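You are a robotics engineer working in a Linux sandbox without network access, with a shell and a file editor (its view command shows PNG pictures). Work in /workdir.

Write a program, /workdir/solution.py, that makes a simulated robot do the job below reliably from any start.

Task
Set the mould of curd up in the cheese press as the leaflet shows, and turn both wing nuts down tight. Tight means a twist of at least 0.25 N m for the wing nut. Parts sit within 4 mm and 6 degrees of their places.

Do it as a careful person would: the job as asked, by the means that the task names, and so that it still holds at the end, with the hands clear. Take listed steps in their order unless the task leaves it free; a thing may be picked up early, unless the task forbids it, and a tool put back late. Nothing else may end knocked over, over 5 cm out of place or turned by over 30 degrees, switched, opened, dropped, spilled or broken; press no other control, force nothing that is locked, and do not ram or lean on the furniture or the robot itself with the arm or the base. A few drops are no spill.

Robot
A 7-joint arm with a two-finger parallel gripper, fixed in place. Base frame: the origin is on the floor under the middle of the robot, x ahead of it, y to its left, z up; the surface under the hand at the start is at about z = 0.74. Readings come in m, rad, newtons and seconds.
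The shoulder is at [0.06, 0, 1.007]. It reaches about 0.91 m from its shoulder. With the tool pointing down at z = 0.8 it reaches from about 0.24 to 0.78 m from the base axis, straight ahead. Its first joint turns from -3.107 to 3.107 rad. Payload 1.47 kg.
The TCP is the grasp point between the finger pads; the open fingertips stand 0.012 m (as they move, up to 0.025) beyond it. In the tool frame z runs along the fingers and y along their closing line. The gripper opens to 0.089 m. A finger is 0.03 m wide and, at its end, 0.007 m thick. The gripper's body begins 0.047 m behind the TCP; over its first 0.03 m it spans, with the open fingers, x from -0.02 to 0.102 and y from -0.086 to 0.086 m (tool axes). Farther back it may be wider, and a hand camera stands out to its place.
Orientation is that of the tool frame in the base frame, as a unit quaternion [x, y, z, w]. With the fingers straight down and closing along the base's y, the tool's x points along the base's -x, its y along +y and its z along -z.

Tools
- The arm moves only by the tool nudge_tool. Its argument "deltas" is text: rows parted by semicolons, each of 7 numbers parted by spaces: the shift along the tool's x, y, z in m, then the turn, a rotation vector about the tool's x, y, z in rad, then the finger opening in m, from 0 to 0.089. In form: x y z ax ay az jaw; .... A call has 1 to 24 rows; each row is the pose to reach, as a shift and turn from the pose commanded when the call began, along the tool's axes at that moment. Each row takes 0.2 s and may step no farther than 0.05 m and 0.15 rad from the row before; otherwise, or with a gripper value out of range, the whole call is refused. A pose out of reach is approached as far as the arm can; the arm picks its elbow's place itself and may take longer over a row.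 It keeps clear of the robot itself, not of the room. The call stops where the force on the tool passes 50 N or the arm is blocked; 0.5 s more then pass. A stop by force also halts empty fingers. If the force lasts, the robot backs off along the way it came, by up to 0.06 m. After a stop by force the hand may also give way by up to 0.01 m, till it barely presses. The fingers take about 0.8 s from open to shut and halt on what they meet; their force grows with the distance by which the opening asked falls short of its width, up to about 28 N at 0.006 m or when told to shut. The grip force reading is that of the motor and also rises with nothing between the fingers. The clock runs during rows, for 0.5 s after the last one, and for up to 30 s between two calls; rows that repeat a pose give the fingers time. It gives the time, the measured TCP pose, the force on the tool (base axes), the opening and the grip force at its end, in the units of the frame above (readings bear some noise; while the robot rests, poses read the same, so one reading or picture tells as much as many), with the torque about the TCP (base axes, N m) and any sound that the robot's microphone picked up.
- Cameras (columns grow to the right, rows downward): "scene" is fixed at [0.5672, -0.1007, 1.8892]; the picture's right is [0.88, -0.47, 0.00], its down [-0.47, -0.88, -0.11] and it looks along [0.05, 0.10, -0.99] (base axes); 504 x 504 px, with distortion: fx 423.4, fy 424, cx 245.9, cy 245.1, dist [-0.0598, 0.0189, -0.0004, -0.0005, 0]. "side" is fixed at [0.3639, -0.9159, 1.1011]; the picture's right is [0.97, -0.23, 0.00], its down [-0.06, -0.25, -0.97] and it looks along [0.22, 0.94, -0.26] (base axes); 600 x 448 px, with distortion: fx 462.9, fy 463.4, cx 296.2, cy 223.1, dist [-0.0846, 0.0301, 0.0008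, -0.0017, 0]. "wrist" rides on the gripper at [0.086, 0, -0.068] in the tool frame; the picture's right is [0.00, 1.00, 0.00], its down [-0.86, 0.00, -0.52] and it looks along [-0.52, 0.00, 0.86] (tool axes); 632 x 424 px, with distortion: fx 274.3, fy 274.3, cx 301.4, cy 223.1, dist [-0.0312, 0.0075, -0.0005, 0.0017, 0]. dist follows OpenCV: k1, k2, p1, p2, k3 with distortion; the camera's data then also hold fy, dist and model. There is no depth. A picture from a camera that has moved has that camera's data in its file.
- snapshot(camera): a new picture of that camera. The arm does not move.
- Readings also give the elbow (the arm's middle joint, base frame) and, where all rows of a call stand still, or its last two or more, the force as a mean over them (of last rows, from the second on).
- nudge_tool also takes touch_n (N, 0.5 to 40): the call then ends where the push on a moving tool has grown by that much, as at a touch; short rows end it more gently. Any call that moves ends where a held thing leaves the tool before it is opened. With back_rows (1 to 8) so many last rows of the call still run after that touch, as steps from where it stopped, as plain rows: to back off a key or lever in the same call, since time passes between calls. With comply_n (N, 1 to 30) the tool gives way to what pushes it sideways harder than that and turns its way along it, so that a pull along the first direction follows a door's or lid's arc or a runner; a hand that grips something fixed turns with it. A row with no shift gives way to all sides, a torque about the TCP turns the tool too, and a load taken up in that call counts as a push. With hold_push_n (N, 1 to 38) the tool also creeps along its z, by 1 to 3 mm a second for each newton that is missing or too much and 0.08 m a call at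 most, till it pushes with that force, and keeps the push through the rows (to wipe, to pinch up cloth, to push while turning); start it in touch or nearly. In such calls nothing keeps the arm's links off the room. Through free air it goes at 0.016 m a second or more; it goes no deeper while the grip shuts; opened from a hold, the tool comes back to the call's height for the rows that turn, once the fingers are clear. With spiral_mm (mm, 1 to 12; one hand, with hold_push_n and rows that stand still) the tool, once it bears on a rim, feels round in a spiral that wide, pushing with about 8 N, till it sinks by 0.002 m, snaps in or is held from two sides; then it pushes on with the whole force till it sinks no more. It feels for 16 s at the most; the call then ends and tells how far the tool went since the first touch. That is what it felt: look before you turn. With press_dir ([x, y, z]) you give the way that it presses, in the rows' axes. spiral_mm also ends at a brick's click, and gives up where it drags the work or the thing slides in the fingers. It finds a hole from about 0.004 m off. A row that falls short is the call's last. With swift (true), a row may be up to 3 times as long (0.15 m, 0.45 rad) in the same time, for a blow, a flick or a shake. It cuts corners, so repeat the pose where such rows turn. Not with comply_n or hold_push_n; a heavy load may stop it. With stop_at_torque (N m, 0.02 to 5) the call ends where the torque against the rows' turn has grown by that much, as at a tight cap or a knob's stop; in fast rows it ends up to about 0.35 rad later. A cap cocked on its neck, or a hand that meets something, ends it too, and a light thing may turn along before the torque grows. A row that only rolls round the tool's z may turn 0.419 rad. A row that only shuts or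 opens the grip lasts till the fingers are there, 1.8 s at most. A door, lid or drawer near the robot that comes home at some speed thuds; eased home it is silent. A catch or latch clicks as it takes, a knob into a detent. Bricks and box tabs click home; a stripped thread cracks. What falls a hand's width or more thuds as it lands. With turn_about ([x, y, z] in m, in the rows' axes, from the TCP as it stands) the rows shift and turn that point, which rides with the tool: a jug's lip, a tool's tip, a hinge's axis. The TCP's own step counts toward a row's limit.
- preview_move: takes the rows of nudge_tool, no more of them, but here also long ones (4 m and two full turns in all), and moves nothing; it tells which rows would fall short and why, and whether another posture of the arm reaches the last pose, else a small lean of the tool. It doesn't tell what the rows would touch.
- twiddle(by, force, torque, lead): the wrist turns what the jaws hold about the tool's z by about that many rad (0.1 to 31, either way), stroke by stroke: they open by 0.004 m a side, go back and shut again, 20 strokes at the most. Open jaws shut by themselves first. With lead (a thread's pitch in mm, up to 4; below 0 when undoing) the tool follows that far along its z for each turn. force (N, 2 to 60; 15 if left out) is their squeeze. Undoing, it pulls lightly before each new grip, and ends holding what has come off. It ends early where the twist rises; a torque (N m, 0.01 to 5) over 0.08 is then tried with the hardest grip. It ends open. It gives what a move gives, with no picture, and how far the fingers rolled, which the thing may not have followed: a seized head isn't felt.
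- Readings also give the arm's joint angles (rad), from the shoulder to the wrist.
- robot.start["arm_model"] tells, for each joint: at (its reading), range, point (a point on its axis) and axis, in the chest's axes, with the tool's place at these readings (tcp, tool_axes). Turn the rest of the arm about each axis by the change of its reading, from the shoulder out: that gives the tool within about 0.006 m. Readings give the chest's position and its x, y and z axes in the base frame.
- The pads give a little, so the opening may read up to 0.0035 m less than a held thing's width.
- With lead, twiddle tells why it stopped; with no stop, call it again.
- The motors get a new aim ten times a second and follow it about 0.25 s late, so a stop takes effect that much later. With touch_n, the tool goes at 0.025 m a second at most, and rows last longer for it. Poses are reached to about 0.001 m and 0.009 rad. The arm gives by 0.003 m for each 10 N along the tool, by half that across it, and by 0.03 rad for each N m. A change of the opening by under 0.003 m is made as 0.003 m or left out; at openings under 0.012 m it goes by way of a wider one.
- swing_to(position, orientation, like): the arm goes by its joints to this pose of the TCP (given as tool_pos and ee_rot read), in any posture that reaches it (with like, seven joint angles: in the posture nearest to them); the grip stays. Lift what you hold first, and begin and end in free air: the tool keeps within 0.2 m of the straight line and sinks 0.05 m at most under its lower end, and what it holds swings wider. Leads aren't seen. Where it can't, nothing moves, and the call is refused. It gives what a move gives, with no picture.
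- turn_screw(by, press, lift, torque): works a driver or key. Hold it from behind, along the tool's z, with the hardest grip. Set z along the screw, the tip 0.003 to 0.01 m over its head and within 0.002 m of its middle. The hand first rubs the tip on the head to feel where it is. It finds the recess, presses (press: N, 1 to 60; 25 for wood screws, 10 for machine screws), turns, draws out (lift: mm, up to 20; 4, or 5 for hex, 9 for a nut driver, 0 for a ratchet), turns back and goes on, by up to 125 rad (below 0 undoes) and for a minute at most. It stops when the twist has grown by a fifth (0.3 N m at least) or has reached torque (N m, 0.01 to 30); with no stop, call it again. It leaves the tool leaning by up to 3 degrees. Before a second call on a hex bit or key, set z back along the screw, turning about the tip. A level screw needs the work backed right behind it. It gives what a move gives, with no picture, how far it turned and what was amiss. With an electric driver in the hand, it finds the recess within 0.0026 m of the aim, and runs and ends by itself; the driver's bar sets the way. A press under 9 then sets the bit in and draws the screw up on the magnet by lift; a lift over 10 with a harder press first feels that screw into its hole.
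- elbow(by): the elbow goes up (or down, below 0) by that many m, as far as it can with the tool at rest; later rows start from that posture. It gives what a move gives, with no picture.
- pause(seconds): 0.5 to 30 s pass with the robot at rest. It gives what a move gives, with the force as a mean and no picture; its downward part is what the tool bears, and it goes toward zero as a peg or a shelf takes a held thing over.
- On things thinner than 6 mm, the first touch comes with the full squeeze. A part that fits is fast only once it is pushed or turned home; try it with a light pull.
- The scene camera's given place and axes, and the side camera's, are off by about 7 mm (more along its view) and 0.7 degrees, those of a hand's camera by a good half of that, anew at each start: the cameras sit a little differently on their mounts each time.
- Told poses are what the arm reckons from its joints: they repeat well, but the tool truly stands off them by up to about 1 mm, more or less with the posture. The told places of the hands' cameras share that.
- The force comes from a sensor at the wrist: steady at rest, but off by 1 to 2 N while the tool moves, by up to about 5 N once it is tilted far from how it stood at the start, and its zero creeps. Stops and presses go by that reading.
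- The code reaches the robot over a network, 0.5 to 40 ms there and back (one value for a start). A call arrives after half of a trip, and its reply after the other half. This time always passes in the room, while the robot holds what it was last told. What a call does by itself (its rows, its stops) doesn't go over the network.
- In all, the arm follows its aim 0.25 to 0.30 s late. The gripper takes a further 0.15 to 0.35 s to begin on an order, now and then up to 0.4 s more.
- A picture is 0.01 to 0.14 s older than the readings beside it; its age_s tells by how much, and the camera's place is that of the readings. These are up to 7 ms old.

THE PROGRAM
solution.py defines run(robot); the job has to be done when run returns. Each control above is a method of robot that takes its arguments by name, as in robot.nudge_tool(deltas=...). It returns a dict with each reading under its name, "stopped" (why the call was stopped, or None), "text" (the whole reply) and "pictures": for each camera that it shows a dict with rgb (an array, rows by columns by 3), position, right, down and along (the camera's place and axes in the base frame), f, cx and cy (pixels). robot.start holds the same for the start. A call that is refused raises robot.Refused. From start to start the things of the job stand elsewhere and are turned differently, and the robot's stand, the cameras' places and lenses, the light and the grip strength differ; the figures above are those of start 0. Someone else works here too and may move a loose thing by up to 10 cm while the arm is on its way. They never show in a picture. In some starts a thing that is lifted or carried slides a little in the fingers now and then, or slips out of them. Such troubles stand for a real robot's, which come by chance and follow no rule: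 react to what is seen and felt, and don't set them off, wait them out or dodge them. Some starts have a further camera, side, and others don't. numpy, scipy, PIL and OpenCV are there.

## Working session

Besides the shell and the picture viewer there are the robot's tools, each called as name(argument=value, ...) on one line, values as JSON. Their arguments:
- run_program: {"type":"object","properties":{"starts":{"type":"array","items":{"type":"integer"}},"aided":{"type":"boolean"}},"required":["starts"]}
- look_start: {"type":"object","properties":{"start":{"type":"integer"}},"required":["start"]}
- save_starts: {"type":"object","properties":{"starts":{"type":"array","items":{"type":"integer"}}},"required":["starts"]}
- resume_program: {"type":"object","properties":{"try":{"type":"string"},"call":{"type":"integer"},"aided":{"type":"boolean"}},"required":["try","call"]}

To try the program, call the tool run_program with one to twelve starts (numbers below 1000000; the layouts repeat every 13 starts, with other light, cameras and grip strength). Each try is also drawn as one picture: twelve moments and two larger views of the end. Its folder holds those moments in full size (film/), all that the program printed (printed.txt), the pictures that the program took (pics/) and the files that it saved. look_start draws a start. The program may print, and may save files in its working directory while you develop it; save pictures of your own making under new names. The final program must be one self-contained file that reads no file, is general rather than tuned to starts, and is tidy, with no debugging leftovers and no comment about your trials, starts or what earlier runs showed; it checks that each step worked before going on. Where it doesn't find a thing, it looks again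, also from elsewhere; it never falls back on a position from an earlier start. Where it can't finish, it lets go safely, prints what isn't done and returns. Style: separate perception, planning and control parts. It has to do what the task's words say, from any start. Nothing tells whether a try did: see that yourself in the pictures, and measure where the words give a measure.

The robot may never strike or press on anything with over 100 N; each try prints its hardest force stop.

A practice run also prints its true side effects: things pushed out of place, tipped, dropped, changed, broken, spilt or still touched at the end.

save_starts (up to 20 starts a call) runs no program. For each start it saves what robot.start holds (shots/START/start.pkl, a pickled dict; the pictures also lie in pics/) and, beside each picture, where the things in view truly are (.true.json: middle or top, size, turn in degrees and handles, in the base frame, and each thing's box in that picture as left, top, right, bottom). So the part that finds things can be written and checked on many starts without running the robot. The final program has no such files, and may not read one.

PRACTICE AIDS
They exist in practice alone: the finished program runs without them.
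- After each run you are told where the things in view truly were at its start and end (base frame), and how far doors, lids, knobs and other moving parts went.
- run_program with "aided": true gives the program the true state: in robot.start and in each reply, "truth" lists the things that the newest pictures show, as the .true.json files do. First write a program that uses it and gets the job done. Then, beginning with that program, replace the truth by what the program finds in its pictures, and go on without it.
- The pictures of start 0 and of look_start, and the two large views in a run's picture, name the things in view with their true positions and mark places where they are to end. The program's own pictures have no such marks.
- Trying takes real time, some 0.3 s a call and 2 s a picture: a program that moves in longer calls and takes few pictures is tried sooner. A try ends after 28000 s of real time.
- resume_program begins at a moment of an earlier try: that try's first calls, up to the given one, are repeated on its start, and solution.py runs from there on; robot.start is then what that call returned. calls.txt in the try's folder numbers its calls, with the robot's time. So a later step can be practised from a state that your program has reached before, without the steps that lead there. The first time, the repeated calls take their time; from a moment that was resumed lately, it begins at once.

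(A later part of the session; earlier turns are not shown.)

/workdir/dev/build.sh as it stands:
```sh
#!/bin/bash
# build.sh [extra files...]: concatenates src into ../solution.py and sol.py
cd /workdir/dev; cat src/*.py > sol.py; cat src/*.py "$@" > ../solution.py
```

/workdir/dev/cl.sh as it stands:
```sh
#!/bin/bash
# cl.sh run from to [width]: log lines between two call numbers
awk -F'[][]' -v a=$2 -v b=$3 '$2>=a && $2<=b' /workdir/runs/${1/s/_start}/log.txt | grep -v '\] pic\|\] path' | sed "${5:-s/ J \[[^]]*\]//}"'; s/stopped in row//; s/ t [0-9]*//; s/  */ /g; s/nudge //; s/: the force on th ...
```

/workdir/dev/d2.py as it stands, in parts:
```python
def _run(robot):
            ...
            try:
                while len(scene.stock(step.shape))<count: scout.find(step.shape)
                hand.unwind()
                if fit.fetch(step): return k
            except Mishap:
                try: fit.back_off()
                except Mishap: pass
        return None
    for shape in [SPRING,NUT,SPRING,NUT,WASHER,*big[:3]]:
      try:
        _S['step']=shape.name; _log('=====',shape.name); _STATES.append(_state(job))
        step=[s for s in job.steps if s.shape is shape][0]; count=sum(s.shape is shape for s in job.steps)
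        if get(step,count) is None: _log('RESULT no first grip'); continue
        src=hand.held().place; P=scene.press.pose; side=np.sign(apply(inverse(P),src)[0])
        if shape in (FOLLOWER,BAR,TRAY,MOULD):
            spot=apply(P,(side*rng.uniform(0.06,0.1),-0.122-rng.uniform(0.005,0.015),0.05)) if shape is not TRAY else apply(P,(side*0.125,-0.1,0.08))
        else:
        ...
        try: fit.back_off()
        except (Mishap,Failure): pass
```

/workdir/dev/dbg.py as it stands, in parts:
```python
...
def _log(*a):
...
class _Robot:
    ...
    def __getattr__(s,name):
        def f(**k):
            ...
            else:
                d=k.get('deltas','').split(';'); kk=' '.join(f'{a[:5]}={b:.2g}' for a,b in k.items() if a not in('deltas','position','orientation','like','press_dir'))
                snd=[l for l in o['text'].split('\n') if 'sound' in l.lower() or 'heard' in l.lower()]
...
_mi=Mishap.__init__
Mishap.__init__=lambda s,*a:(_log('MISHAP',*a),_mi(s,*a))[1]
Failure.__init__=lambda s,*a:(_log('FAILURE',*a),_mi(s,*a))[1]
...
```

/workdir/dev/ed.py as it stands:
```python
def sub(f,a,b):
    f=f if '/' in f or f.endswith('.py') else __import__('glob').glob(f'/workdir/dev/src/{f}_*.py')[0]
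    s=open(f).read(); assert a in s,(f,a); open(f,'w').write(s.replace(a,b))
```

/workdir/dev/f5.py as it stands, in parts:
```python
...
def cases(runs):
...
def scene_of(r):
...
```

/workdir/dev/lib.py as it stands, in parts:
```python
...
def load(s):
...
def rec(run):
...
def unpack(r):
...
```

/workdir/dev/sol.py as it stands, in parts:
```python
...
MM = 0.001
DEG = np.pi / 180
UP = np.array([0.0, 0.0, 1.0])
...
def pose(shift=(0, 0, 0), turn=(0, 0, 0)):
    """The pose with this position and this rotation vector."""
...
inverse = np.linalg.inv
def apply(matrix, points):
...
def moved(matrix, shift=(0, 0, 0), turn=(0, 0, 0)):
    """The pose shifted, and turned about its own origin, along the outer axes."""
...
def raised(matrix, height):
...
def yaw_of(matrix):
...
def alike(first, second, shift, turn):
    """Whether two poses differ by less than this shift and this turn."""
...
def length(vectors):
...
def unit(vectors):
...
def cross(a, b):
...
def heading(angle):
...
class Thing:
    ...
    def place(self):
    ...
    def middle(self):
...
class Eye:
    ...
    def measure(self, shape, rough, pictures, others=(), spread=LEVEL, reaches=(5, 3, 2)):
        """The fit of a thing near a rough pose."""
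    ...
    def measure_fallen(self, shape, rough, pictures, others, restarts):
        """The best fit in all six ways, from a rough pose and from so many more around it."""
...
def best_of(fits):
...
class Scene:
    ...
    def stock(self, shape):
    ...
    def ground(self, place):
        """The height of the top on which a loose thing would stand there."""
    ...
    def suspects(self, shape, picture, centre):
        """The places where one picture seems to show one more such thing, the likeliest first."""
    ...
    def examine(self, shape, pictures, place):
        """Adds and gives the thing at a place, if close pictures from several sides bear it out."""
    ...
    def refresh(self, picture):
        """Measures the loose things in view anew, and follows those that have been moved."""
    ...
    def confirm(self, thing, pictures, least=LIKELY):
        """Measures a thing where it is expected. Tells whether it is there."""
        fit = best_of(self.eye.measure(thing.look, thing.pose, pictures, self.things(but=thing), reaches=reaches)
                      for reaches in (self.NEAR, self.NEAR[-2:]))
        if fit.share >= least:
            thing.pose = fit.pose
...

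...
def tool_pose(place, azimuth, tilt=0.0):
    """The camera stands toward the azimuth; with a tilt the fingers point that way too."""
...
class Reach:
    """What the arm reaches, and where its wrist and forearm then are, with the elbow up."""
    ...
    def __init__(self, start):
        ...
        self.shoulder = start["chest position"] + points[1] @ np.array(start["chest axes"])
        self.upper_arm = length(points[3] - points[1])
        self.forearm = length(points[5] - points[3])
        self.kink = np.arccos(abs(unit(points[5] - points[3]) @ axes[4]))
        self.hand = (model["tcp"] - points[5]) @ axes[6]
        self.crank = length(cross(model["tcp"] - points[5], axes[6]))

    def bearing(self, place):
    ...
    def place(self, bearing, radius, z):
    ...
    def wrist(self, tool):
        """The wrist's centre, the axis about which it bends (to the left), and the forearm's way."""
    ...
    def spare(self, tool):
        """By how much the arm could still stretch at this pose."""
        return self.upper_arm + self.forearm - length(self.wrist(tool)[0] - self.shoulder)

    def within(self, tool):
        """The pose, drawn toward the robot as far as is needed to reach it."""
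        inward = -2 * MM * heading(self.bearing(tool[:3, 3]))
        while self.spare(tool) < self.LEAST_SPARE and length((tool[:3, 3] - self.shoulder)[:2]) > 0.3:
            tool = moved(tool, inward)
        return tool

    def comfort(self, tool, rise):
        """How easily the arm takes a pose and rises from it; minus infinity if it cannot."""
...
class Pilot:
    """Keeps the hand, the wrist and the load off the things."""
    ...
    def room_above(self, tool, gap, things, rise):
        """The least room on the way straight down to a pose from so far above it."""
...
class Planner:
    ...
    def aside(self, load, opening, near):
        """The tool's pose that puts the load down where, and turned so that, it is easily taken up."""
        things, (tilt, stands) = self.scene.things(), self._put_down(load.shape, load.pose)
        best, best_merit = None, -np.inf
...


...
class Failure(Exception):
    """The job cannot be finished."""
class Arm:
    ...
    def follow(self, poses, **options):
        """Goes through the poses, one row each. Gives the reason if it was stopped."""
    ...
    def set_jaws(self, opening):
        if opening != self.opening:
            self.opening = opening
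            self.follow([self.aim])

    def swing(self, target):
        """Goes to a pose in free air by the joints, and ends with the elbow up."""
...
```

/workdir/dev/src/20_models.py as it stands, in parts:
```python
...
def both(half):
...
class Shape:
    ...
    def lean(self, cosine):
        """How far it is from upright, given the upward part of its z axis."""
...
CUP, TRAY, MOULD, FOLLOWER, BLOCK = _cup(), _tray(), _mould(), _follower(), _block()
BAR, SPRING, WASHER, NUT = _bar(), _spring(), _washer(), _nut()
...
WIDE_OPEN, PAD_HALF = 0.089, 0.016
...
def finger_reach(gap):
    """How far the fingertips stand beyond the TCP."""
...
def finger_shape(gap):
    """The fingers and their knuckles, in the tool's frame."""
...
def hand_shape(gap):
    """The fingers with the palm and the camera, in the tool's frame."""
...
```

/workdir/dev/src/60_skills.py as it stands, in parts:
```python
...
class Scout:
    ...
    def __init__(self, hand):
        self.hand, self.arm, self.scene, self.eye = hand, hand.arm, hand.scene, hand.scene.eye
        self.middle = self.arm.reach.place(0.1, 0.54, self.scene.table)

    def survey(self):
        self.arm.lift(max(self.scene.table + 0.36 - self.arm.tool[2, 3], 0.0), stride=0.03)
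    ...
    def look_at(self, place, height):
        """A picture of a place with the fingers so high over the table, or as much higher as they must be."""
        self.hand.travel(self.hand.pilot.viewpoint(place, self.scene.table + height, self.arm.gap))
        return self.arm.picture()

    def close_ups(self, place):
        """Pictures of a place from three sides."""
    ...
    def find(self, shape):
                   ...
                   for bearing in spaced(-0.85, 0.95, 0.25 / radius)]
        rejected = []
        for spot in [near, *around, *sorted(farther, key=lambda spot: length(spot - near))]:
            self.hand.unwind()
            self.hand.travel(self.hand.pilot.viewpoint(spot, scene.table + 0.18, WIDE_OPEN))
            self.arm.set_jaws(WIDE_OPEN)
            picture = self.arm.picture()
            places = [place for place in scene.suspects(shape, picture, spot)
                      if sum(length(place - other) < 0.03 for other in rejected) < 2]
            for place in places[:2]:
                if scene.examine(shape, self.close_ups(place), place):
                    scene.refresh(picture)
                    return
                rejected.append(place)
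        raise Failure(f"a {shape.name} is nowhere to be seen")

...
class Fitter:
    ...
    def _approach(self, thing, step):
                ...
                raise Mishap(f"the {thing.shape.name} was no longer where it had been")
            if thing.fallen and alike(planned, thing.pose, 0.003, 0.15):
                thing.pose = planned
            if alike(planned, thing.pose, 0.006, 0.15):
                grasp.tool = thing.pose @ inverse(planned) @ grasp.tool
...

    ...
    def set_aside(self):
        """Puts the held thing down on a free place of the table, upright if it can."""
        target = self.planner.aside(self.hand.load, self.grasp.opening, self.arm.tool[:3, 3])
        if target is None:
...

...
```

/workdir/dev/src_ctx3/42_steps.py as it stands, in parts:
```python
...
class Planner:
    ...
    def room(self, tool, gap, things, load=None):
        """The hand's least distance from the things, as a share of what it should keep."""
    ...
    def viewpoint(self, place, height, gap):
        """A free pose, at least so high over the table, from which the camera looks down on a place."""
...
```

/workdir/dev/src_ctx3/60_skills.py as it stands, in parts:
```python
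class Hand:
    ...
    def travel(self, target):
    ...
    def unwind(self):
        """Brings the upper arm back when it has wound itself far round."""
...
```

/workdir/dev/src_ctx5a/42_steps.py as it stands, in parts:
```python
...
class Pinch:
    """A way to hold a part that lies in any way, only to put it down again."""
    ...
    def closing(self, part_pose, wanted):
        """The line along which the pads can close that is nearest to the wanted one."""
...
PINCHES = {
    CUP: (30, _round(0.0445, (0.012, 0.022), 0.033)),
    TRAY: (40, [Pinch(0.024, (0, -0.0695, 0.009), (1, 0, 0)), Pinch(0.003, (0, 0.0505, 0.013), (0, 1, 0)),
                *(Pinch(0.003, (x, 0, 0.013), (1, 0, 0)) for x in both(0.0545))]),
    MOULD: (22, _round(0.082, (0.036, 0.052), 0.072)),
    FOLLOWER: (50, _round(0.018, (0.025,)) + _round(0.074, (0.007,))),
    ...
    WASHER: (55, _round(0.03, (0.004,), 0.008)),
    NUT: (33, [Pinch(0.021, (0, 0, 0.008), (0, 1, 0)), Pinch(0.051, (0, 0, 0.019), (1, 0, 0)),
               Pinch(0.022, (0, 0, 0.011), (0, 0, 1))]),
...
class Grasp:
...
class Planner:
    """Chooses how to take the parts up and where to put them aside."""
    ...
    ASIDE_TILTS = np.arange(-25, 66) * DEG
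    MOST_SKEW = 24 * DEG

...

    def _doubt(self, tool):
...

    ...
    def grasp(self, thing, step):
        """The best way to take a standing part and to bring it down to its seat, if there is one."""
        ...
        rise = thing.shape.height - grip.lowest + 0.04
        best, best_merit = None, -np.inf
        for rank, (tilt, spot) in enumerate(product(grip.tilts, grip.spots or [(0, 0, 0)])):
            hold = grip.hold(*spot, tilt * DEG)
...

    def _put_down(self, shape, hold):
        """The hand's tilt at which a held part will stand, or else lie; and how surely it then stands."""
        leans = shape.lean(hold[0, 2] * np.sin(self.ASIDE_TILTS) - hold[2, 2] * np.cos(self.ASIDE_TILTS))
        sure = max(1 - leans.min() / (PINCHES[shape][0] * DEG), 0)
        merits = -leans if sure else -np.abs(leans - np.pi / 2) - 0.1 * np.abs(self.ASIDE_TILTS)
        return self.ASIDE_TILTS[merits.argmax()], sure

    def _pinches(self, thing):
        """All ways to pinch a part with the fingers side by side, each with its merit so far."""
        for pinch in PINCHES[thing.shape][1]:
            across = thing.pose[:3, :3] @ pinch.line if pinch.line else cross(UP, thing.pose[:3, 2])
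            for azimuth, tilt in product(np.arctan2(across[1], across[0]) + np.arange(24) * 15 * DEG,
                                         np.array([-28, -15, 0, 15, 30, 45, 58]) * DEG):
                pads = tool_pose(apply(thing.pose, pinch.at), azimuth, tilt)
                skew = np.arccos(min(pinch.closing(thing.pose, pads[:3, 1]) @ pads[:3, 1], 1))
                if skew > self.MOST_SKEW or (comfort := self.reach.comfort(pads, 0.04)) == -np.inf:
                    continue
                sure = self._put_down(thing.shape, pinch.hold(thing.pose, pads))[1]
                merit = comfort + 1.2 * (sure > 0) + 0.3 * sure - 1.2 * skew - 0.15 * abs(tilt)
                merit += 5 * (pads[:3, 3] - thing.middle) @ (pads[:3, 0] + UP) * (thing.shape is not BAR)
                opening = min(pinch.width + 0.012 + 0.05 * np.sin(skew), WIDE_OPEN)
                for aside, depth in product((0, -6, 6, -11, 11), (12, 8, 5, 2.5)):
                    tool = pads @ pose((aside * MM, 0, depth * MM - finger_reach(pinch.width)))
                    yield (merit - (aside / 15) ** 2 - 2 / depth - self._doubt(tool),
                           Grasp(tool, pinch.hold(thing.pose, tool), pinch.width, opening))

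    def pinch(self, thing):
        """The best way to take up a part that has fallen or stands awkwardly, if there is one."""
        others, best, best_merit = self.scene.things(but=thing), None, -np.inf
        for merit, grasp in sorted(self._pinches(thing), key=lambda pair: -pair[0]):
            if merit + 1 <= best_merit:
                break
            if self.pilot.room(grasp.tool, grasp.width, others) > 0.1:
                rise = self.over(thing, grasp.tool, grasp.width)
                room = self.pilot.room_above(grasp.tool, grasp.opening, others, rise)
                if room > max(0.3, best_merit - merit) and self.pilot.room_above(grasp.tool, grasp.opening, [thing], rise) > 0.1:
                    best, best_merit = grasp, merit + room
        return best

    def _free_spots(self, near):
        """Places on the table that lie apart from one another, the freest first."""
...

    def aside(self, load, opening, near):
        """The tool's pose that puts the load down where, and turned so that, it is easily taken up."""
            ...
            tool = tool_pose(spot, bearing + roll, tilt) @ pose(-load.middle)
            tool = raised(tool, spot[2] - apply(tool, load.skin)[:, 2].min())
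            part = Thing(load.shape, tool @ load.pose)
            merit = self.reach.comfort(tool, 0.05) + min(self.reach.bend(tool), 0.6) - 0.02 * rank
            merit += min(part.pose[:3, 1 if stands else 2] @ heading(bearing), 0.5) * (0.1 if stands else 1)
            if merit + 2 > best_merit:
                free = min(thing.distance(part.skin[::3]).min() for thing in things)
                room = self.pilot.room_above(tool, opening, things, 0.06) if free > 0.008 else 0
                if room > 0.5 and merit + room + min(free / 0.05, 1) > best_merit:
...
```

View /workdir/view/a.png

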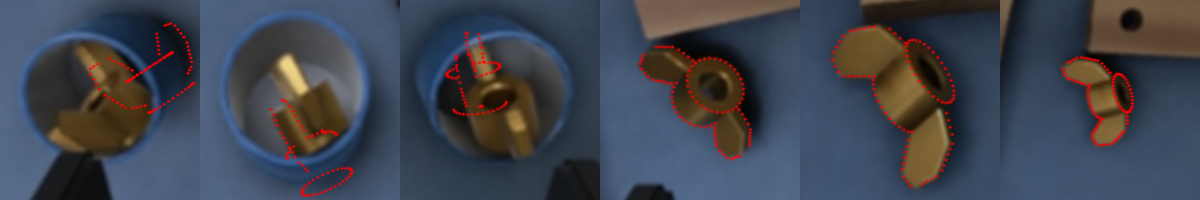

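```bash
cd /workdir/dev; python3 - <<'E'
from f5 import *
for tag,shape,t,rs in cases(['016_start5']):
    if tag!='s5:23': continue
    sc=scene_of(rs[0]); print(t['centre'],[(x.shape.name[-6:],(x.place*1e3).round().tolist(),round(yaw_of(x.pose)/DEG)) for x in sc.things() if length(x.place-t['centre'])<0.2])
    print([(x['name'],x['centre'],x['yaw']) for x in rs[2]['truth'] if 'bar' in x['name']])
# hover confirms of lying springs
for run in ('016_start1','016_start2','016_start3','016_start5'):
    seen=set()
    for i,r in enumerate(rec(run)):
        if '_approach' in r['stack']:
            eye,pic,things,_=unpack(r)
            for th in things:
                k=(th.shape.name,*np.round(th.place[:2],2))
                if th.fallen and th.shape.name==r['step'] and k not in seen:
                    seen.add(k); o=[x for x in things if x is not th]
                    f=[eye.measure(th.look,th.pose,[pic],o,reaches=(3,2)),eye.measure_fallen(th.look,th.pose,[pic],o,10),eye.measure(th.shape,th.pose,[pic],o,reaches=(3,2))]
                    print(run[-1],i,th.shape.name,[(float(round(x.share,2)),round(length(apply(x.pose,th.shape.middle)-th.middle)*1e3)) for x in f],end=' | ')
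E
grep -h "MOVED\|UNSEEN" /workdir/runs/016_start5/log.txt | head -5 | cut -c1-140
```

```text
[0.586, 0.033, 0.75] [('press', [584.0, 201.0, 740.0], -91), (' board', [725.0, -37.0, 740.0], 97), ('ss bar', [630.0, -54.0, 740.0], 106), ('ss bar', [531.0, -103.0, 740.0], 137), ('washer', [693.0, 20.0, 748.0], 0), ('washer', [701.0, -40.0, 748.0], 0), ('spring', [738.0, -4.0, 748.0], 0)]
[('press bar', [0.532, -0.102, 0.748], -43.0), ('press bar', [0.641, -0.052, 0.748], -82.0)]
1 14 spring [(0.98, 1), (0.98, 7), (0.41, 1)] | 1 90 spring [(0.18, 3), (0.48, 6), (0.67, 1)] | 1 105 spring [(0.12, 1), (0.82, 14), (0.51, 1)] | 2 14 spring [(0.55, 0), (0.48, 0), (0.8, 1)] | 2 33 wing nut [(0.85, 1), (0.85, 1), (0.48, 1)] | 2 38 wing nut [(0.74, 0), (0.8, 4), (0.6, 0)] | 2 43 wing nut [(0.86, 0), (0.9, 1), (0.5, 1)] | 2 95 wing nut [(0.86, 0), (0.89, 1), (0.57, 1)] | 2 118 spring [(0.68, 1), (0.86, 4), (0.77, 0)] | 2 195 whey tray [(0.93, 1), (1.0, 1), (0.93, 1)] | 3 15 spring [(0.32, 1), (0.81, 1), (0.59, 2)] | 3 20 spring [(0.9, 0), (0.92, 1), (0.77, 1)] | 3 39 wing nut [(0.69, 0), (0.72, 2), (0.57, 0)] | 3 44 wing nut [(0.82, 1), (0.87, 2), (0.46, 1)] | 3 183 spring [(0.18, 1), (0.9, 23), (0.42, 1)] | 3 198 spring [(0.3, 1), (0.52, 5), (0.87, 1)] | 3 328 washer [(1.0, 1), (1.0, 1), (1.0, 1)] | 5 16 spring [(0.84, 1), (0.88, 4), (0.77, 1)] | 5 85 spring [(0.18, 2), (0.57, 8), (0.52, 5)] | 5 95 spring [(0.3, 1), (0.6, 2), (0.49, 1)] | 5 120 spring [(0.25, 2), (0.5, 3), (0.87, 2)] | 5 125 spring [(0.0, 0), (0.5, 6), (0.55, 1)] | 5 144 wing nut [(0.63, 0), (0.83, 7), (0.72, 1)] | 5 149 wing nut [(0.91, 0), (0.93, 3), (0.5, 0)] | 5 154 wing nut [(0.87, 1), (0.88, 0), (0.39, 1)] | 5 166 wing nut [(0.74, 0), (0.69, 4), (0.75, 0)] | [216] UNSEEN press bar 0.30 0.31 d [0. 0. 0.]  err[-11.4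  -2.5  -0.3] yaw 8.2
[216] MOVED press bar [12.   1.8  0. ]  err[ 0.6 -0.7 -0.3] yaw 0.0
[220] UNSEEN spring 0.20 0.17 d [0. 0. 0.]  err[ 1.   0.7 -0.3] TILT 90
[235] UNSEEN wing nut 0.54 0.31 d [0. 0. 0.]  err[-0.1 -0.  -0.8] yaw 0.1
[235] UNSEEN spring 0.00 0.00 d [0. 0. 0.]  err[0.4 0.2 0.5] TILT 90
```

```bash
cd /workdir/dev; python3 - <<'E'
from ed import sub
# perception
sub('36','''        fit = best_of(self.eye.measure(thing.look, thing.pose, pictures, self.things(but=thing), reaches=reaches)
                      for reaches in (self.NEAR, self.NEAR[-2:]))
''','''        fit = best_of(self.eye.measure(look, thing.pose, pictures, self.things(but=thing), reaches=reaches)
                      for look in {thing.shape, thing.look} for reaches in (self.NEAR, self.NEAR[-2:]))
''')
# reach
sub('40','''        self.upper_arm = length(points[3] - points[1])
        self.forearm = length(points[5] - points[3])
''','''        self.upper_arm = length(points[3] - points[1])
        self.forearm = length(points[5] - points[3])
        elbows = [pose(points[3], (limit - model["at"][3]) * axes[3]) for limit in model["range"][3]]
        self.shortest = min(length(apply(elbow, points[5] - points[3]) - points[1]) for elbow in elbows) + 0.02
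        self.longest = self.upper_arm + self.forearm
''')
sub('40','''        """By how much the arm could still stretch at this pose."""
        return self.upper_arm + self.forearm - length(self.wrist(tool)[0] - self.shoulder)

    def within(self, tool):
        """The pose, drawn toward the robot as far as is needed to reach it."""
        inward = -2 * MM * heading(self.bearing(tool[:3, 3]))
        while self.spare(tool) < self.LEAST_SPARE and length((tool[:3, 3] - self.shoulder)[:2]) > 0.3:
            tool = moved(tool, inward)
        return tool
''','''        """By how much the arm could still both stretch and fold at this pose."""
        span = length(self.wrist(tool)[0] - self.shoulder)
        return min(self.longest - span, span - self.shortest)

    def within(self, tool):
        """The pose, shifted toward the robot or away from it as far as is needed to reach it."""
        easy = self.place(self.bearing(tool[:3, 3]), 0.45, tool[2, 3])
        while self.spare(tool) < self.LEAST_SPARE and length(easy - tool[:3, 3]) > 2 * MM:
            tool = moved(tool, 2 * MM * unit(easy - tool[:3, 3]))
        return tool
''')
# pinches
s=open('src/42_steps.py').read()
a=s.index('    def _put_down(self'); b=s.index('    def pinch(self')
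s=s[:a]+'''    def _put_down(self, shape, hold):
        """The hand's tilt at which a held part will stand, or else lie; and how surely it then stands."""
        leans = shape.lean(hold[0, 2] * np.sin(self.ASIDE_TILTS) - hold[2, 2] * np.cos(self.ASIDE_TILTS))
        sure = max(1 - leans.min() / (PINCHES[shape][0] * DEG), 0)
        merits = -leans if sure else -np.abs(leans - np.pi / 2) - 0.1 * np.abs(self.ASIDE_TILTS)
        return self.ASIDE_TILTS[merits.argmax()], sure

    @staticmethod
    def _depths(load, width, tilt):
        """How far the load, and the hand with the room that it needs, reach below the TCP at a tilt."""
        down, hand = -tool_pose((0, 0, 0), 0, tilt)[2, :3], hand_shape(width).skin
        return (load.skin @ down).max(), (hand @ down + 0.08 * (finger_reach(width) - hand[:, 2])).max()

    def _bites(self, thing, pinch, pads):
        """Poses of the tool about a pinch, each with how far its pads overlap the two points of contact."""
        tip, floor = finger_reach(pinch.width), self.scene.ground(thing.middle)
        contacts = pads[:3, 3] + np.outer(both(pinch.width / 2), pinch.closing(thing.pose, pads[:3, 1]))
        for aside in np.array([0, -5, 5, -10, 10]) * MM:
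            corners = apply(pads, [(aside + x, 0, 0) for x in both(PAD_HALF)])
            for depth in set(np.minimum([0.012, 0.008, 0.005, 0.003], (floor - corners[:, 2].min()) / pads[2, 2])):
                tool = pads @ pose((aside, 0, depth - tip))
                bite = ([PAD_HALF, tip] - np.abs(apply(inverse(tool), contacts)[:, ::2])).min()
                if bite > 1.2 * MM:
                    yield tool, bite

    def _pinches(self, thing):
        """All ways to pinch a part with the fingers side by side, each with its merit so far."""
        for pinch in PINCHES[thing.shape][1]:
            across = thing.pose[:3, :3] @ pinch.line if pinch.line else cross(UP, thing.pose[:3, 2])
            for azimuth, tilt in product(np.arctan2(across[1], across[0]) + np.arange(24) * 15 * DEG,
                                         np.array([-28, -15, 0, 15, 30, 45, 58]) * DEG):
                pads = tool_pose(apply(thing.pose, pinch.at), azimuth, tilt)
                skew = np.arccos(min(pinch.closing(thing.pose, pads[:3, 1]) @ pads[:3, 1], 1))
                if skew > self.MOST_SKEW or (comfort := self.reach.comfort(pads, 0.04)) == -np.inf:
                    continue
                last_tilt, sure = self._put_down(thing.shape, pinch.hold(thing.pose, pads))
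                merit = comfort + 1.5 * (sure > 0) + 0.3 * sure - 1.2 * skew - 0.15 * abs(tilt)
                opening = min(pinch.width + 0.012 + 0.03 * np.sin(skew), WIDE_OPEN)
                for tool, bite in self._bites(thing, pinch, pads):
                    hold = pinch.hold(thing.pose, tool)
                    fall = max(-np.subtract(*self._depths(Thing(thing.shape, hold), pinch.width, last_tilt)), 0)
                    yield (merit - 1.5 * MM / bite - fall / 0.01 - self._doubt(tool),
                           Grasp(tool, hold, pinch.width, opening))

'''+s[b:]
open('src/42_steps.py','w').write(s)
sub('42','MOST_SKEW = 24','MOST_SKEW = 23')
sub('42','if self.pilot.room(grasp.tool, grasp.width, others) > 0.1:','if self.pilot.room(raised(grasp.tool, MM), grasp.width, others) > 0.1:')
sub('42','''    def aside(self, load, opening, near):''','''    def aside(self, load, grasp, near):''')
sub('42','''        best, best_merit = None, -np.inf
        for (rank, spot), roll''','''        height = self.scene.table + max(self._depths(load, grasp.width, tilt))
        best, best_merit = None, -np.inf
        for (rank, spot), roll''')
sub('42','''            tool = raised(tool, spot[2] - apply(tool, load.skin)[:, 2].min())
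''','''            tool[2, 3] = height
''')
sub('42','''            merit += min(part.pose[:3, 1 if stands else 2] @ heading(bearing), 0.5) * (0.1 if stands else 1)
''','''            if not stands or load.shape is TRAY:
                merit += min(part.pose[:3, 1 if stands else 2] @ heading(bearing) * (1 if stands else SIGN), 0.2)
''')
sub('42','self.pilot.room_above(tool, opening, things, 0.06)','self.pilot.room_above(tool, grasp.opening, things, 0.06)')
sub('42','NUT: (33, [','NUT: (38, [')
sub('42','Pinch(0.051, (0, 0, 0.019), (1, 0, 0))','Pinch(0.051, (0, 0, 0.018), (1, 0, 0))')
sub('60','self.planner.aside(self.hand.load, self.grasp.opening, ','self.planner.aside(self.hand.load, self.grasp, ')
sub('50','''            self.opening = opening
            self.follow([self.aim])
''','''            self.opening = opening
            if self.follow([self.aim]):
                self.follow([self.aim])
''')
sub('60','''            if thing.fallen and alike(planned, thing.pose, 0.003, 0.15):
                thing.pose = planned
''','''            if thing.fallen:
                if not alike(planned, thing.pose, 0.008, 0.3):
                    break
                thing.pose = planned
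''')
sub('60','''        self.hand.travel(self.hand.pilot.viewpoint(place, self.scene.table + height, self.arm.gap))
''','''        self.hand.unwind()
        self.hand.travel(self.hand.pilot.viewpoint(place, self.scene.table + height, self.arm.gap))
''')
s=open('src/60_skills.py').read()
a=s.index('        rejected = []\n'); b=s.index('        raise Failure(f"a {shape.name} is nowhere')
s=s[:a]+'''        for spot in [near, *around, *sorted(farther, key=lambda spot: length(spot - near))]:
            picture = self.look_at(np.array([*spot[:2], scene.table]), 0.18)
            scene.refresh(picture)
            places = [place for place in scene.suspects(shape, picture, spot)
                      if sum(length(place - other) < 0.03 for other in self.examined) < 2]
            for place in places[:2]:
                self.examined.append(place)
                if scene.examine(shape, self.close_ups(place), place):
                    self.examined.clear()
                    return
'''+s[b:]
open('src/60_skills.py','w').write(s)
sub('60','''0.54, self.scene.table)
''','''0.54, self.scene.table)
        self.examined = []      # the places at which the thing that is sought was not
''')
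sub('60','''        self.hand.travel(self.hand.pilot.viewpoint(place, self.scene.table + height, self.arm.gap))
        return''','''        opening = self.arm.opening if self.hand.load else WIDE_OPEN
        self.hand.travel(self.hand.pilot.viewpoint(place, self.scene.table + height, opening))
        self.arm.set_jaws(opening)
        return''')
sub('dbg.py',"Mishap.__init__=lambda s,*a:(_log('MISHAP',*a),","Mishap.__init__=lambda s,*a:(_log('MISHAP',*a,_S.get('text','')[:150].replace('\\n','|') if 'short' in a[0] else ''),")
sub('dbg.py',"                d=k.get('deltas','')","                _S['text']=o['text']; d=k.get('deltas','')")
E
sed -i 's/else SIGN)/else 1)/' src/42_steps.py; ./build.sh
cat > f7.py <<'E'
# pinch planning on the fallen things of a batch
from f5 import *
start=pickle.load(open(sorted(glob.glob('/workdir/shots/*/start.pkl'))[0],'rb'))
for run in sorted(x.split('/')[-1] for x in glob.glob(f'data/{sys.argv[1]}_*')):
    seen=set(); n=run.split('start')[1]
    try: start=pickle.load(open(f'/workdir/shots/{n}/start.pkl','rb'))
    except OSError: pass
    R=Reach(start)
    for i,r in enumerate(rec(run)):
        if '_approach' in r['stack']:
            sc=scene_of(r)
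            for th in sc.things():
                k=(th.shape.name,*np.round(th.middle[:2]/2,2))
                if th.fallen and th.shape.name==r['step'] and k not in seen:
                    seen.add(k); P=Planner(Pilot(R,sc)); t0=time.time(); g=P.pinch(th); t1=time.time()
                    print(run[-2:],i,th.shape.name[-6:],round(th.lean/DEG),end=' ')
                    if not g: print(None); continue
                    sc.loose.remove(th); L=Thing(th.shape,g.hold); a=P.aside(L,g,g.tool[:3,3]); tilt,sure=P._put_down(th.shape,g.hold)
                    print(f'tilt {np.arcsin(g.tool[2,0])/DEG:.0f} w {g.width} tipz {(apply(g.tool,finger_shape(g.width).skin)[:,2].min()-sc.table)*1e3:.1f}',apply(g.hold,th.shape.middle).round(3)*1e3,'zaxis',g.hold[:3,2].round(1),f'-> {tilt/DEG:.0f} sure {sure:.1f}',
                       a is not None and f'fall {(apply(a,L.skin)[:,2].min()-sc.table)*1e3:.0f} lean {Thing(th.shape,a@g.hold).lean/DEG:.0f}',f'{t1-t0:.1f}s'); sc.loose.append(th)
print(R.shortest,R.longest)
E
python3 f7.py 016
```

```text
t1 14 spring 90 tilt -15 w 0.0225 tipz 22.4 [-17.   0.  24.] zaxis [ 1.  -0.  -0.3] -> 65 sure 0.2 fall 0 lean 9 0.4s
t1 90 spring 89 tilt -28 w 0.0225 tipz -0.0 [-1.  0. 21.] zaxis [-0.9  0.   0.5] -> 63 sure 1.0 fall 0 lean 0 0.2s
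t2 14 spring 89 tilt -28 w 0.0225 tipz 4.9 [ 4. -0. 23.] zaxis [-0.9 -0.   0.5] -> 61 sure 1.0 fall 0 lean 0 0.2s
t2 33 ng nut 90 tilt 0 w 0.022 tipz 7.9 [-0.  1. 22.] zaxis [-0.  1. -0.] -> 0 sure 0.0 fall 0 lean 90 0.4s
t2 95 ng nut 91 tilt 30 w 0.051 tipz 0.0 [-5.  0. 16.] zaxis [-0.9 -0.  -0.5] -> -25 sure 0.1 fall 0 lean 36 0.1s
t2 118 spring 89 tilt -15 w 0.0225 tipz 2.0 [ 2.  0. 18.] zaxis [-1.  -0.   0.2] -> 65 sure 0.1 fall 0 lean 11 0.4s
t2 195 y tray 15 tilt 15 w 0.003 tipz 11.3 [ 5. 50. 17.] zaxis [ 0.  0. -1.] -> 0 sure 1.0 fall 0 lean 0 0.3s
t3 15 spring 90 tilt -28 w 0.0225 tipz 1.4 [ 4. -0. 20.] zaxis [ 0.9 -0.  -0.5] -> 62 sure 1.0 fall 0 lean 0 0.1s
t3 39 ng nut 90 tilt 0 w 0.022 tipz 2.7 [ 0. -1. 17.] zaxis [-0. -1.  0.] -> 0 sure 0.0 fall 0 lean 90 0.1s
t3 44 ng nut 89 tilt 0 w 0.051 tipz 0.0 [-10.   0.  12.] zaxis [ 1. -0. -0.] -> 65 sure 0.4 fall 0 lean 24 0.1s
t3 183 spring 90 tilt -28 w 0.0225 tipz -0.0 [-1.  0. 21.] zaxis [ 0.9  0.  -0.5] -> 62 sure 1.0 fall 0 lean 0 0.2s
t3 328 washer 1 tilt 0 w 0.03 tipz 16.3 [ 0.  0. 22.] zaxis [ 0.  0. -1.] -> 0 sure 1.0 fall 0 lean 0 0.4s
t5 16 spring 90 tilt 58 w 0.0225 tipz 0.8 [-1. -0. 26.] zaxis [-0.5 -0.  -0.8] -> -25 sure 0.4 fall 0 lean 7 0.3s
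t5 85 spring 90 tilt -28 w 0.0225 tipz -0.0 [-1. -0. 21.] zaxis [-0.9 -0.   0.5] -> 62 sure 1.0 fall 0 lean 0 0.1s
t5 120 spring 90 tilt -28 w 0.0225 tipz -0.0 [-1. -0. 22.] zaxis [-0.9 -0.   0.5] -> 62 sure 1.0 fall 0 lean 0 0.2s
t5 144 ng nut 124 tilt 0 w 0.051 tipz 2.1 [15. -0. 14.] zaxis [-0.8  0.   0.6] -> -25 sure 0.0 fall 0 lean 99 0.2s
t5 149 ng nut 88 tilt 0 w 0.051 tipz 0.0 [-10.   0.  11.] zaxis [ 1. -0. -0.] -> 65 sure 0.4 fall 0 lean 23 0.1s
t5 154 ng nut 89 tilt 0 w 0.051 tipz 0.0 [-10.   0.  12.] zaxis [ 1. -0. -0.] -> 65 sure 0.4 fall 0 lean 24 0.1s
t5 166 ng nut 38 tilt -28 w 0.021 tipz 29.7 [11.  0. 18.] zaxis [ 0.2  0.  -1. ] -> 10 sure 1.0 fall 0 lean 0 0.3s
0.15392095355943933 0.6487850459789465
```

```bash
cd /workdir/dev; python3 - <<'E'
from ed import sub
sub('42','''        """The hand's tilt at which a held part will stand, or else lie; and how surely it then stands."""''','''        """The hand's tilt at which a held part will stand, or else lie, and its worth: above zero if it stands."""''')
sub('42','''        sure = max(1 - leans.min() / (PINCHES[shape][0] * DEG), 0)
        merits = -leans if sure else -np.abs(leans - np.pi / 2) - 0.1 * np.abs(self.ASIDE_TILTS)
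        return self.ASIDE_TILTS[merits.argmax()], sure
''','''        sure = np.maximum(1 - leans / (PINCHES[shape][0] * DEG), 0)
        worths = np.where(sure > 0, 1.1 + 0.7 * np.sqrt(sure), -np.abs(leans - np.pi / 2) - 0.1 * np.abs(self.ASIDE_TILTS))
        return self.ASIDE_TILTS[worths.argmax()], worths.max()
''')
sub('42','last_tilt, sure = self._put_down','last_tilt, worth = self._put_down')
sub('42','comfort + 1.5 * (sure > 0) + 0.3 * sure - ','comfort + worth - ')
sub('42','things, (tilt, stands) =','things, (tilt, worth) =')
sub('42','''            if not stands or load.shape is TRAY:
                merit += min(part.pose[:3, 1 if stands else 2] @ heading(bearing) * (1 if stands else 1), 0.2)
''','''            if worth <= 0 or load.shape is TRAY:
                merit += min(part.pose[:3, 1 if worth > 0 else 2] @ heading(bearing), 0.2)
''')
sub('d2.py',"count=sum(s.shape is shape for s in job.steps)\n","count=len(scene.stock(shape)); step.guide=None\n        if not count: continue\n")
sub('d2.py',"[SPRING,NUT,SPRING,NUT,WASHER,*big[:3]]","[NUT,SPRING,NUT,*big[:4]]")
sub('d2.py',"        except (Mishap,Failure): pass\n","        except (Mishap,Failure): arm.set_jaws(WIDE_OPEN); hand.load=None\n")
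E
./build.sh dbg.py d2.py;  python3 f7.py 016 | grep "t5 144\|t2 95"; cp -r src src_ctx6a
```

```text
t2 95 ng nut 91 tilt 30 w 0.051 tipz 0.0 [-5.  0. 16.] zaxis [-0.9 -0.  -0.5] -> -25 sure 1.3 fall 0 lean 36 0.1s
t5 144 ng nut 124 tilt 0 w 0.051 tipz 2.1 [-15.   0.  14.] zaxis [ 0.8 -0.   0.6] -> 34 sure -0.1 fall 0 lean 90 0.2s
```

run_program(starts=[6,7,8,10], aided=true)

```text
start 6: the program ran to its end; ended at 1091 s after 582 calls; force stops 0; side effects: none; picture: runs/017_start6/film.png
truly, at the start (base frame, m): cheese press base middle [0.573, 0.094, 0.864], turned -86.0 degrees; whey cup middle [0.524, 0.247, 0.757], turned -101.0 degrees; whey tray middle [0.677, 0.327, 0.749], turned -93.0 degrees; cheese mould middle [0.644, 0.451, 0.776], turned -87.0 degrees; mould follower middle [0.398, 0.275, 0.758], turned -105.0 degrees; pusher block middle [0.529, 0.509, 0.764], turned -59.0 degrees; press bar middle [0.441, -0.144, 0.748], turned -96.0 degrees; press spring middle [0.723, -0.078, 0.768], turned -91.0 degrees; thrust washer middle [0.681, -0.103, 0.752], turned -91.0 degrees; press bar middle [0.548, -0.169, 0.748], turned -68.0 degrees; press spring middle [0.723, -0.133, 0.768], turned -91.0 degrees; thrust washer middle [0.68, -0.163, 0.752], turned -91.0 degrees; wing nut middle [0.726, -0.218, 0.761], turned -91.0 degrees; wing nut middle [0.68, -0.253, 0.761], turned -91.0 degrees
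truly, at the end (base frame, m): cheese press base middle [0.574, 0.093, 0.864], turned -87.0 degrees; whey cup middle [0.52, 0.285, 0.757], turned -82.0 degrees; whey tray middle [0.612, 0.304, 0.749], turned 30.0 degrees; cheese mould middle [0.437, 0.156, 0.776], turned -75.0 degrees; mould follower middle [0.396, 0.28, 0.758], turned -105.0 degrees; pusher block middle [0.529, 0.509, 0.764], turned -59.0 degrees; press bar middle [0.436, -0.148, 0.748], turned -93.0 degrees; press spring middle [0.339, 0.2, 0.76], turned -162.0 degrees; thrust washer middle [0.681, -0.103, 0.752], turned -91.0 degrees; press bar middle [0.57, -0.176, 0.748], turned 101.0 degrees; press spring middle [0.723, -0.133, 0.768], turned -91.0 degrees; thrust washer middle [0.68, -0.163, 0.752], turned -91.0 degrees; wing nut middle [0.52, 0.388, 0.753], turned -140.0 degrees; wing nut middle [0.68, -0.253, 0.761], turned -91.0 degrees; peg board middle [0.704, -0.163, 0.752], turned -91.0 degrees; leaflet middle [0.905, -0.173, 0.873], turned -76.0 degrees
g nut 1; pring 1; g nut 0; mould X;  tray None; y cup 0; s bar 0;

start 7: the program ran to its end; ended at 1673 s after 701 calls; force stops 0; side effects: none; picture: runs/017_start7/film.png
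truly, at the start (base frame, m): cheese press base middle [0.579, -0.053, 0.864], turned -103.0 degrees; whey cup middle [0.43, 0.064, 0.757], turned -113.0 degrees; whey tray middle [0.728, 0.147, 0.749], turned -121.0 degrees; cheese mould middle [0.773, 0.31, 0.776], turned -106.0 degrees; mould follower middle [0.576, 0.236, 0.758], turned -91.0 degrees; pusher block middle [0.477, 0.262, 0.764], turned -75.0 degrees; press bar middle [0.352, -0.221, 0.748], turned -65.0 degrees; press spring middle [0.668, -0.274, 0.768], turned -100.0 degrees; thrust washer middle [0.622, -0.291, 0.752], turned -100.0 degrees; press bar middle [0.52, -0.327, 0.748], turned -89.0 degrees; press spring middle [0.659, -0.328, 0.768], turned -100.0 degrees; thrust washer middle [0.612, -0.35, 0.752], turned -100.0 degrees; wing nut middle [0.648, -0.412, 0.761], turned -100.0 degrees; wing nut middle [0.598, -0.439, 0.761], turned -100.0 degrees
truly, at the end (base frame, m): 
g nut 3; pring 1; g nut 2; lower X;  tray X; block 1; s bar X;

start 8: the program ran to its end; ended at 1059 s after 556 calls; force stops 0; side effects: none; picture: runs/017_start8/film.png
truly, at the start (base frame, m): cheese press base middle [0.591, -0.042, 0.864], turned -101.0 degrees; whey cup middle [0.428, 0.111, 0.757], turned -70.0 degrees; whey tray middle [0.814, 0.101, 0.749], turned -135.0 degrees; cheese mould middle [0.72, 0.27, 0.776], turned -95.0 degrees; mould follower middle [0.659, 0.15, 0.758], turned -98.0 degrees; pusher block middle [0.494, 0.368, 0.764], turned -129.0 degrees; press bar middle [0.377, -0.165, 0.748], turned -70.0 degrees; press spring middle [0.651, -0.241, 0.768], turned -101.0 degrees; thrust washer middle [0.605, -0.258, 0.752], turned -101.0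 degrees; press bar middle [0.477, -0.302, 0.748], turned -105.0 degrees; press spring middle [0.641, -0.295, 0.768], turned -101.0 degrees; thrust washer middle [0.594, -0.317, 0.752], turned -101.0 degrees; wing nut middle [0.628, -0.38, 0.761], turned -101.0 degrees; wing nut middle [0.577, -0.405, 0.761], turned -101.0 degrees; peg board middle [0.617, -0.321, 0.752], turned -101.0 degrees
truly, at the end (base frame, m): 
g nut 0; pring 1; g nut 2; block 0;  tray 1; y cup 1; lower 2;

start 10: the program ran to its end; ended at 1591 s after 731 calls; force stops 0; side effects: none; picture: runs/017_start10/film.png
truly, at the start (base frame, m): cheese press base middle [0.631, -0.012, 0.864], turned -113.0 degrees; whey cup middle [0.576, 0.173, 0.757], turned -117.0 degrees; whey tray middle [0.722, 0.188, 0.749], turned -89.0 degrees; cheese mould middle [0.804, 0.322, 0.776], turned -119.0 degrees; mould follower middle [0.594, 0.291, 0.758], turned -77.0 degrees; pusher block middle [0.649, 0.393, 0.764], turned -96.0 degrees; press bar middle [0.419, -0.153, 0.748], turned -118.0 degrees; press spring middle [0.689, -0.243, 0.768], turned -101.0 degrees; thrust washer middle [0.643, -0.259, 0.752], turned -101.0 degrees; press bar middle [0.509, -0.285, 0.748], turned -105.0 degrees; press spring middle [0.678, -0.297, 0.768], turned -101.0 degrees; thrust washer middle [0.631, -0.318, 0.752], turned -101.0 degrees; wing nut middle [0.665, -0.381, 0.761], turned -101.0 degrees; wing nut middle [0.614, -0.407, 0.761], turned -101.0 degrees; peg board middle [0.654, -0.323, 0.752], turned -101.0 degrees
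truly, at the end (base frame, m): 
g nut 1; pring 2; g nut 2; block 1;  tray X; y cup X; lower X;
```

```bash
cd /workdir/dev; python3 -c "
from lib import *
for s in (6,7,8,10): rec(f'017_start{s}')"; for s in 6 7 10; do echo "#### $s"; ./ev2.sh 017s$s 3000 | grep "skip\|None" | cut -c1-850; done
```

```text
#### 6
[230] ===== mould | [248] ! robot refused a move it found no way there; nothing moved | [248] RESULT skip the robot refused a move it found no way there; nothing moved | [251] ! robot refused a move it found no way there; nothing moved | 
[252] ===== whey tray | [280] EX70 T18 err[ 0.4 0.3 -1. ] yaw -0.4 TILT 18 | [280] PINCH whey tray tilt 0 roll -0.7 0.003 [-0.31 1.8] [ 6.3 54.5 20.5] | [290] ASIDE tilt -18 roll 1.6 0 | [304] EX75 F0 err[ 0.1 0.6 -0.6] yaw -0.3 | [304] PINCH whey tray tilt 0 roll -0.1 0.003 [0.0 1.8] [-0.  50.5 20.7] | [315] ASIDE tilt 0 roll -0.1 0 | [328] EX82 F0 err[ 0.4 -0.2 -0.6] yaw 0.2 | [328] PINCH whey tray tilt 0 roll -0.1 0.003 [0.0 1.8] [ 0.  50.5 20.7] | [338] ASIDE tilt 0 roll -0.1 0 | [351] EX89 F0 err[ 0. 0.8 -0.6] yaw 0.1 | [351] PINCH whey tray tilt 0 roll -0.1 0.003 [0.0 1.8] [ 0.  50.5 20.7] | [362] ASIDE tilt 0 roll -0.1 0 | [375] EX96 F0 err[ 0.3 0.5 -0.6] yaw 0.1 | [375] PINCH whey tray tilt 0 roll -0.1 0.003 [0.0 1.8] [-0.  50.5 20.7] | [390] ASIDE tilt 0 roll -0.1 0 | [403] EX103 F0 err[ 0.2 0.3 -0.6] yaw -0.1 | [403] PINCH whey 
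#### 7
[314] ===== follower | [343] EX90 T17 | [343] PINCH follower tilt 0 roll -0.4 0.018 [-0.3 1.8] [ 2.1 0.  19.7] | [351] ! fingers met something at the follower | [362] none95x7 | [430] FAILURE a follower is nowhere to be seen | [430] RESULT skip a follower is nowhere to be seen | 
[431] ===== whey tray | [460] none134x23 | [624] FAILURE a whey tray is nowhere to be seen | [624] RESULT skip a whey tray is nowhere to be seen | 
[683] ===== press bar | [699] LEFT | [699] ! arm was stopped on its way stopped in row 6: the held thing left the tool; the commande | [699] RESULT skip the arm was stopped on its way stopped in row 6: the held thing left the tool
#### 10
[373] ===== whey tray | [399] EX102 T8 | [399] PINCH whey tray tilt 0 roll -0.3 0.003 [0.03 1.8] [-0.2 54.5 16.7] | [407] ASIDE False | [407] FAILURE there is no room to put the whey tray down | [407] RESULT skip there is no room to put the whey tray down | [408] ASIDE False | [408] FAILURE there is no room to put the whey tray down | 
[409] ===== whey cup | [412] ! whey cup was no longer where it had been | [423] none108x28 | [619] FAILURE a whey cup is nowhere to be seen | [619] RESULT skip a whey cup is nowhere to be seen | 
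[620] ===== follower | [651] none210x9 | [730] FAILURE a follower is nowhere to be seen | [730] RESULT skip a follower is nowhere to be seen
```

```bash
cd /workdir/dev; ./cl.sh 017s6 244 251 170 's/F \[[^]]*\] M \[[^]]*\]//'; ./cl.sh 017s7 347 353; grep -h SUSPECTS /workdir/runs/017_start7/log.txt | awk -F'[][]' '$2>350&&$2<365 || $2>450&&$2<462' | sed 's/array//g; s/  */ /g' | cut -c1-160;  grep -h SUSPECTS /workdir/runs/017_start10/log.txt | awk -F'[][]' '$2>640&&$2<655' | sed 's/array//g; s/  */ /g' | cut -c1-160; python3 show2.py 0.66 3 017s7:91 017s7:94 017s7:131 017s10:207 017s10:102 017s6:82
```

```text
[244] 1 -> [463.8 157.9 843.3] gap 81.6 J [-1.5 0.2 1.8 2.6 0.7 0.2 -1.4] 
[245] 2 touch=20 -> [463.6 158.2 850.8] gap 81.6 J [-1.6 0.2 1.9 2.6 0.6 0.2 -1.4] 
[246] 24 -> [ 450.9 153.2 1164.8] gap 81.6 J [-2.3 0.6 2.7 2.1 0.1 1.1 -0.7] 
[247] 1 -> [ 450.8 154.1 1189.6] gap 81.6 J [-2.3 0.5 2.7 2. 0.1 1.2 -0.7] 
[248] REFUSED swing_to it found no way there; nothing moved {'position': [0.4508, 0.1541, 1.1896], 'like': [0.37519044672266255, 0.3, 0.0, 1.6, 0.0, 1.2, -0.6761919439239
[248] MISHAP the robot refused a move (it found no way there; nothing moved) 
[248] RESULT skip the robot refused a move (it found no way there; nothing moved)
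[249] 1 touch=20 -> [ 450.9 153.7 1195.7] gap 81.6 J [-2.3 0.5 2.7 2. 0.1 1.2 -0.7] 
[250] 1 -> [ 451.2 154.2 1189.9] gap 81.6 J [-2.3 0.5 2.7 2. 0.1 1.2 -0.7] 
[251] REFUSED swing_to it found no way there; nothing moved {'position': [0.4512, 0.1542, 1.1899], 'like': [0.3750631740639684, 0.3, 0.0, 1.6, 0.0, 1.2, -0.67631921658268
[251] MISHAP the robot refused a move (it found no way there; nothing moved) 
[347] 3 -> [481.1 65.4 828.3] F [-0.2 0.9 -0.8] M [-14. -3. 0.] gap 30.5 
[348] 1 -> [482.1 65.6 827.6] F [-0.3 0.6 -0.6] M [-8. -4. -1.] gap 30.5 
[349] 1 -> [482. 66. 827.8] F [-0.1 1.1 -0.3] M [-17. -1. 0.] gap 30.5 
[350] 1 -> [481.8 66. 827.7] F [-0.1 1.1 -0.4] M [-16. -1. 1.] gap 30.5 
[351] 12 touch=6 -> [481.9 66.1 790.6] F [-0.5 0.7 -0.5] M [-11. -8. -1.] gap 30.5 STOP 12 touch
[351] MISHAP the fingers met something at the follower 
[352] 1 -> [482. 66.1 790.6] F [-0.6 0.9 -0.6] M [-14. -8. 0.] gap 42.4 
[353] 4 touch=20 -> [481.9 66. 810.8] F [-0.2 0.7 -0.8] M [-10. -3. 0.] gap 42.4 
[353] FIND follower [484.2 65.3 768.1]
[356] SUSPECTS [([488., 65., 740.])] true [] 9s
[364] SUSPECTS [([485., 60., 742.])] true [] 10s
[454] SUSPECTS [([553., 79., 778.]), ([609., -42., 806.])] true [] 11s
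[645] SUSPECTS [([571., 122., 793.])] true [] 10s
[653] SUSPECTS [([571., 125., 791.])] true [] 9s
```

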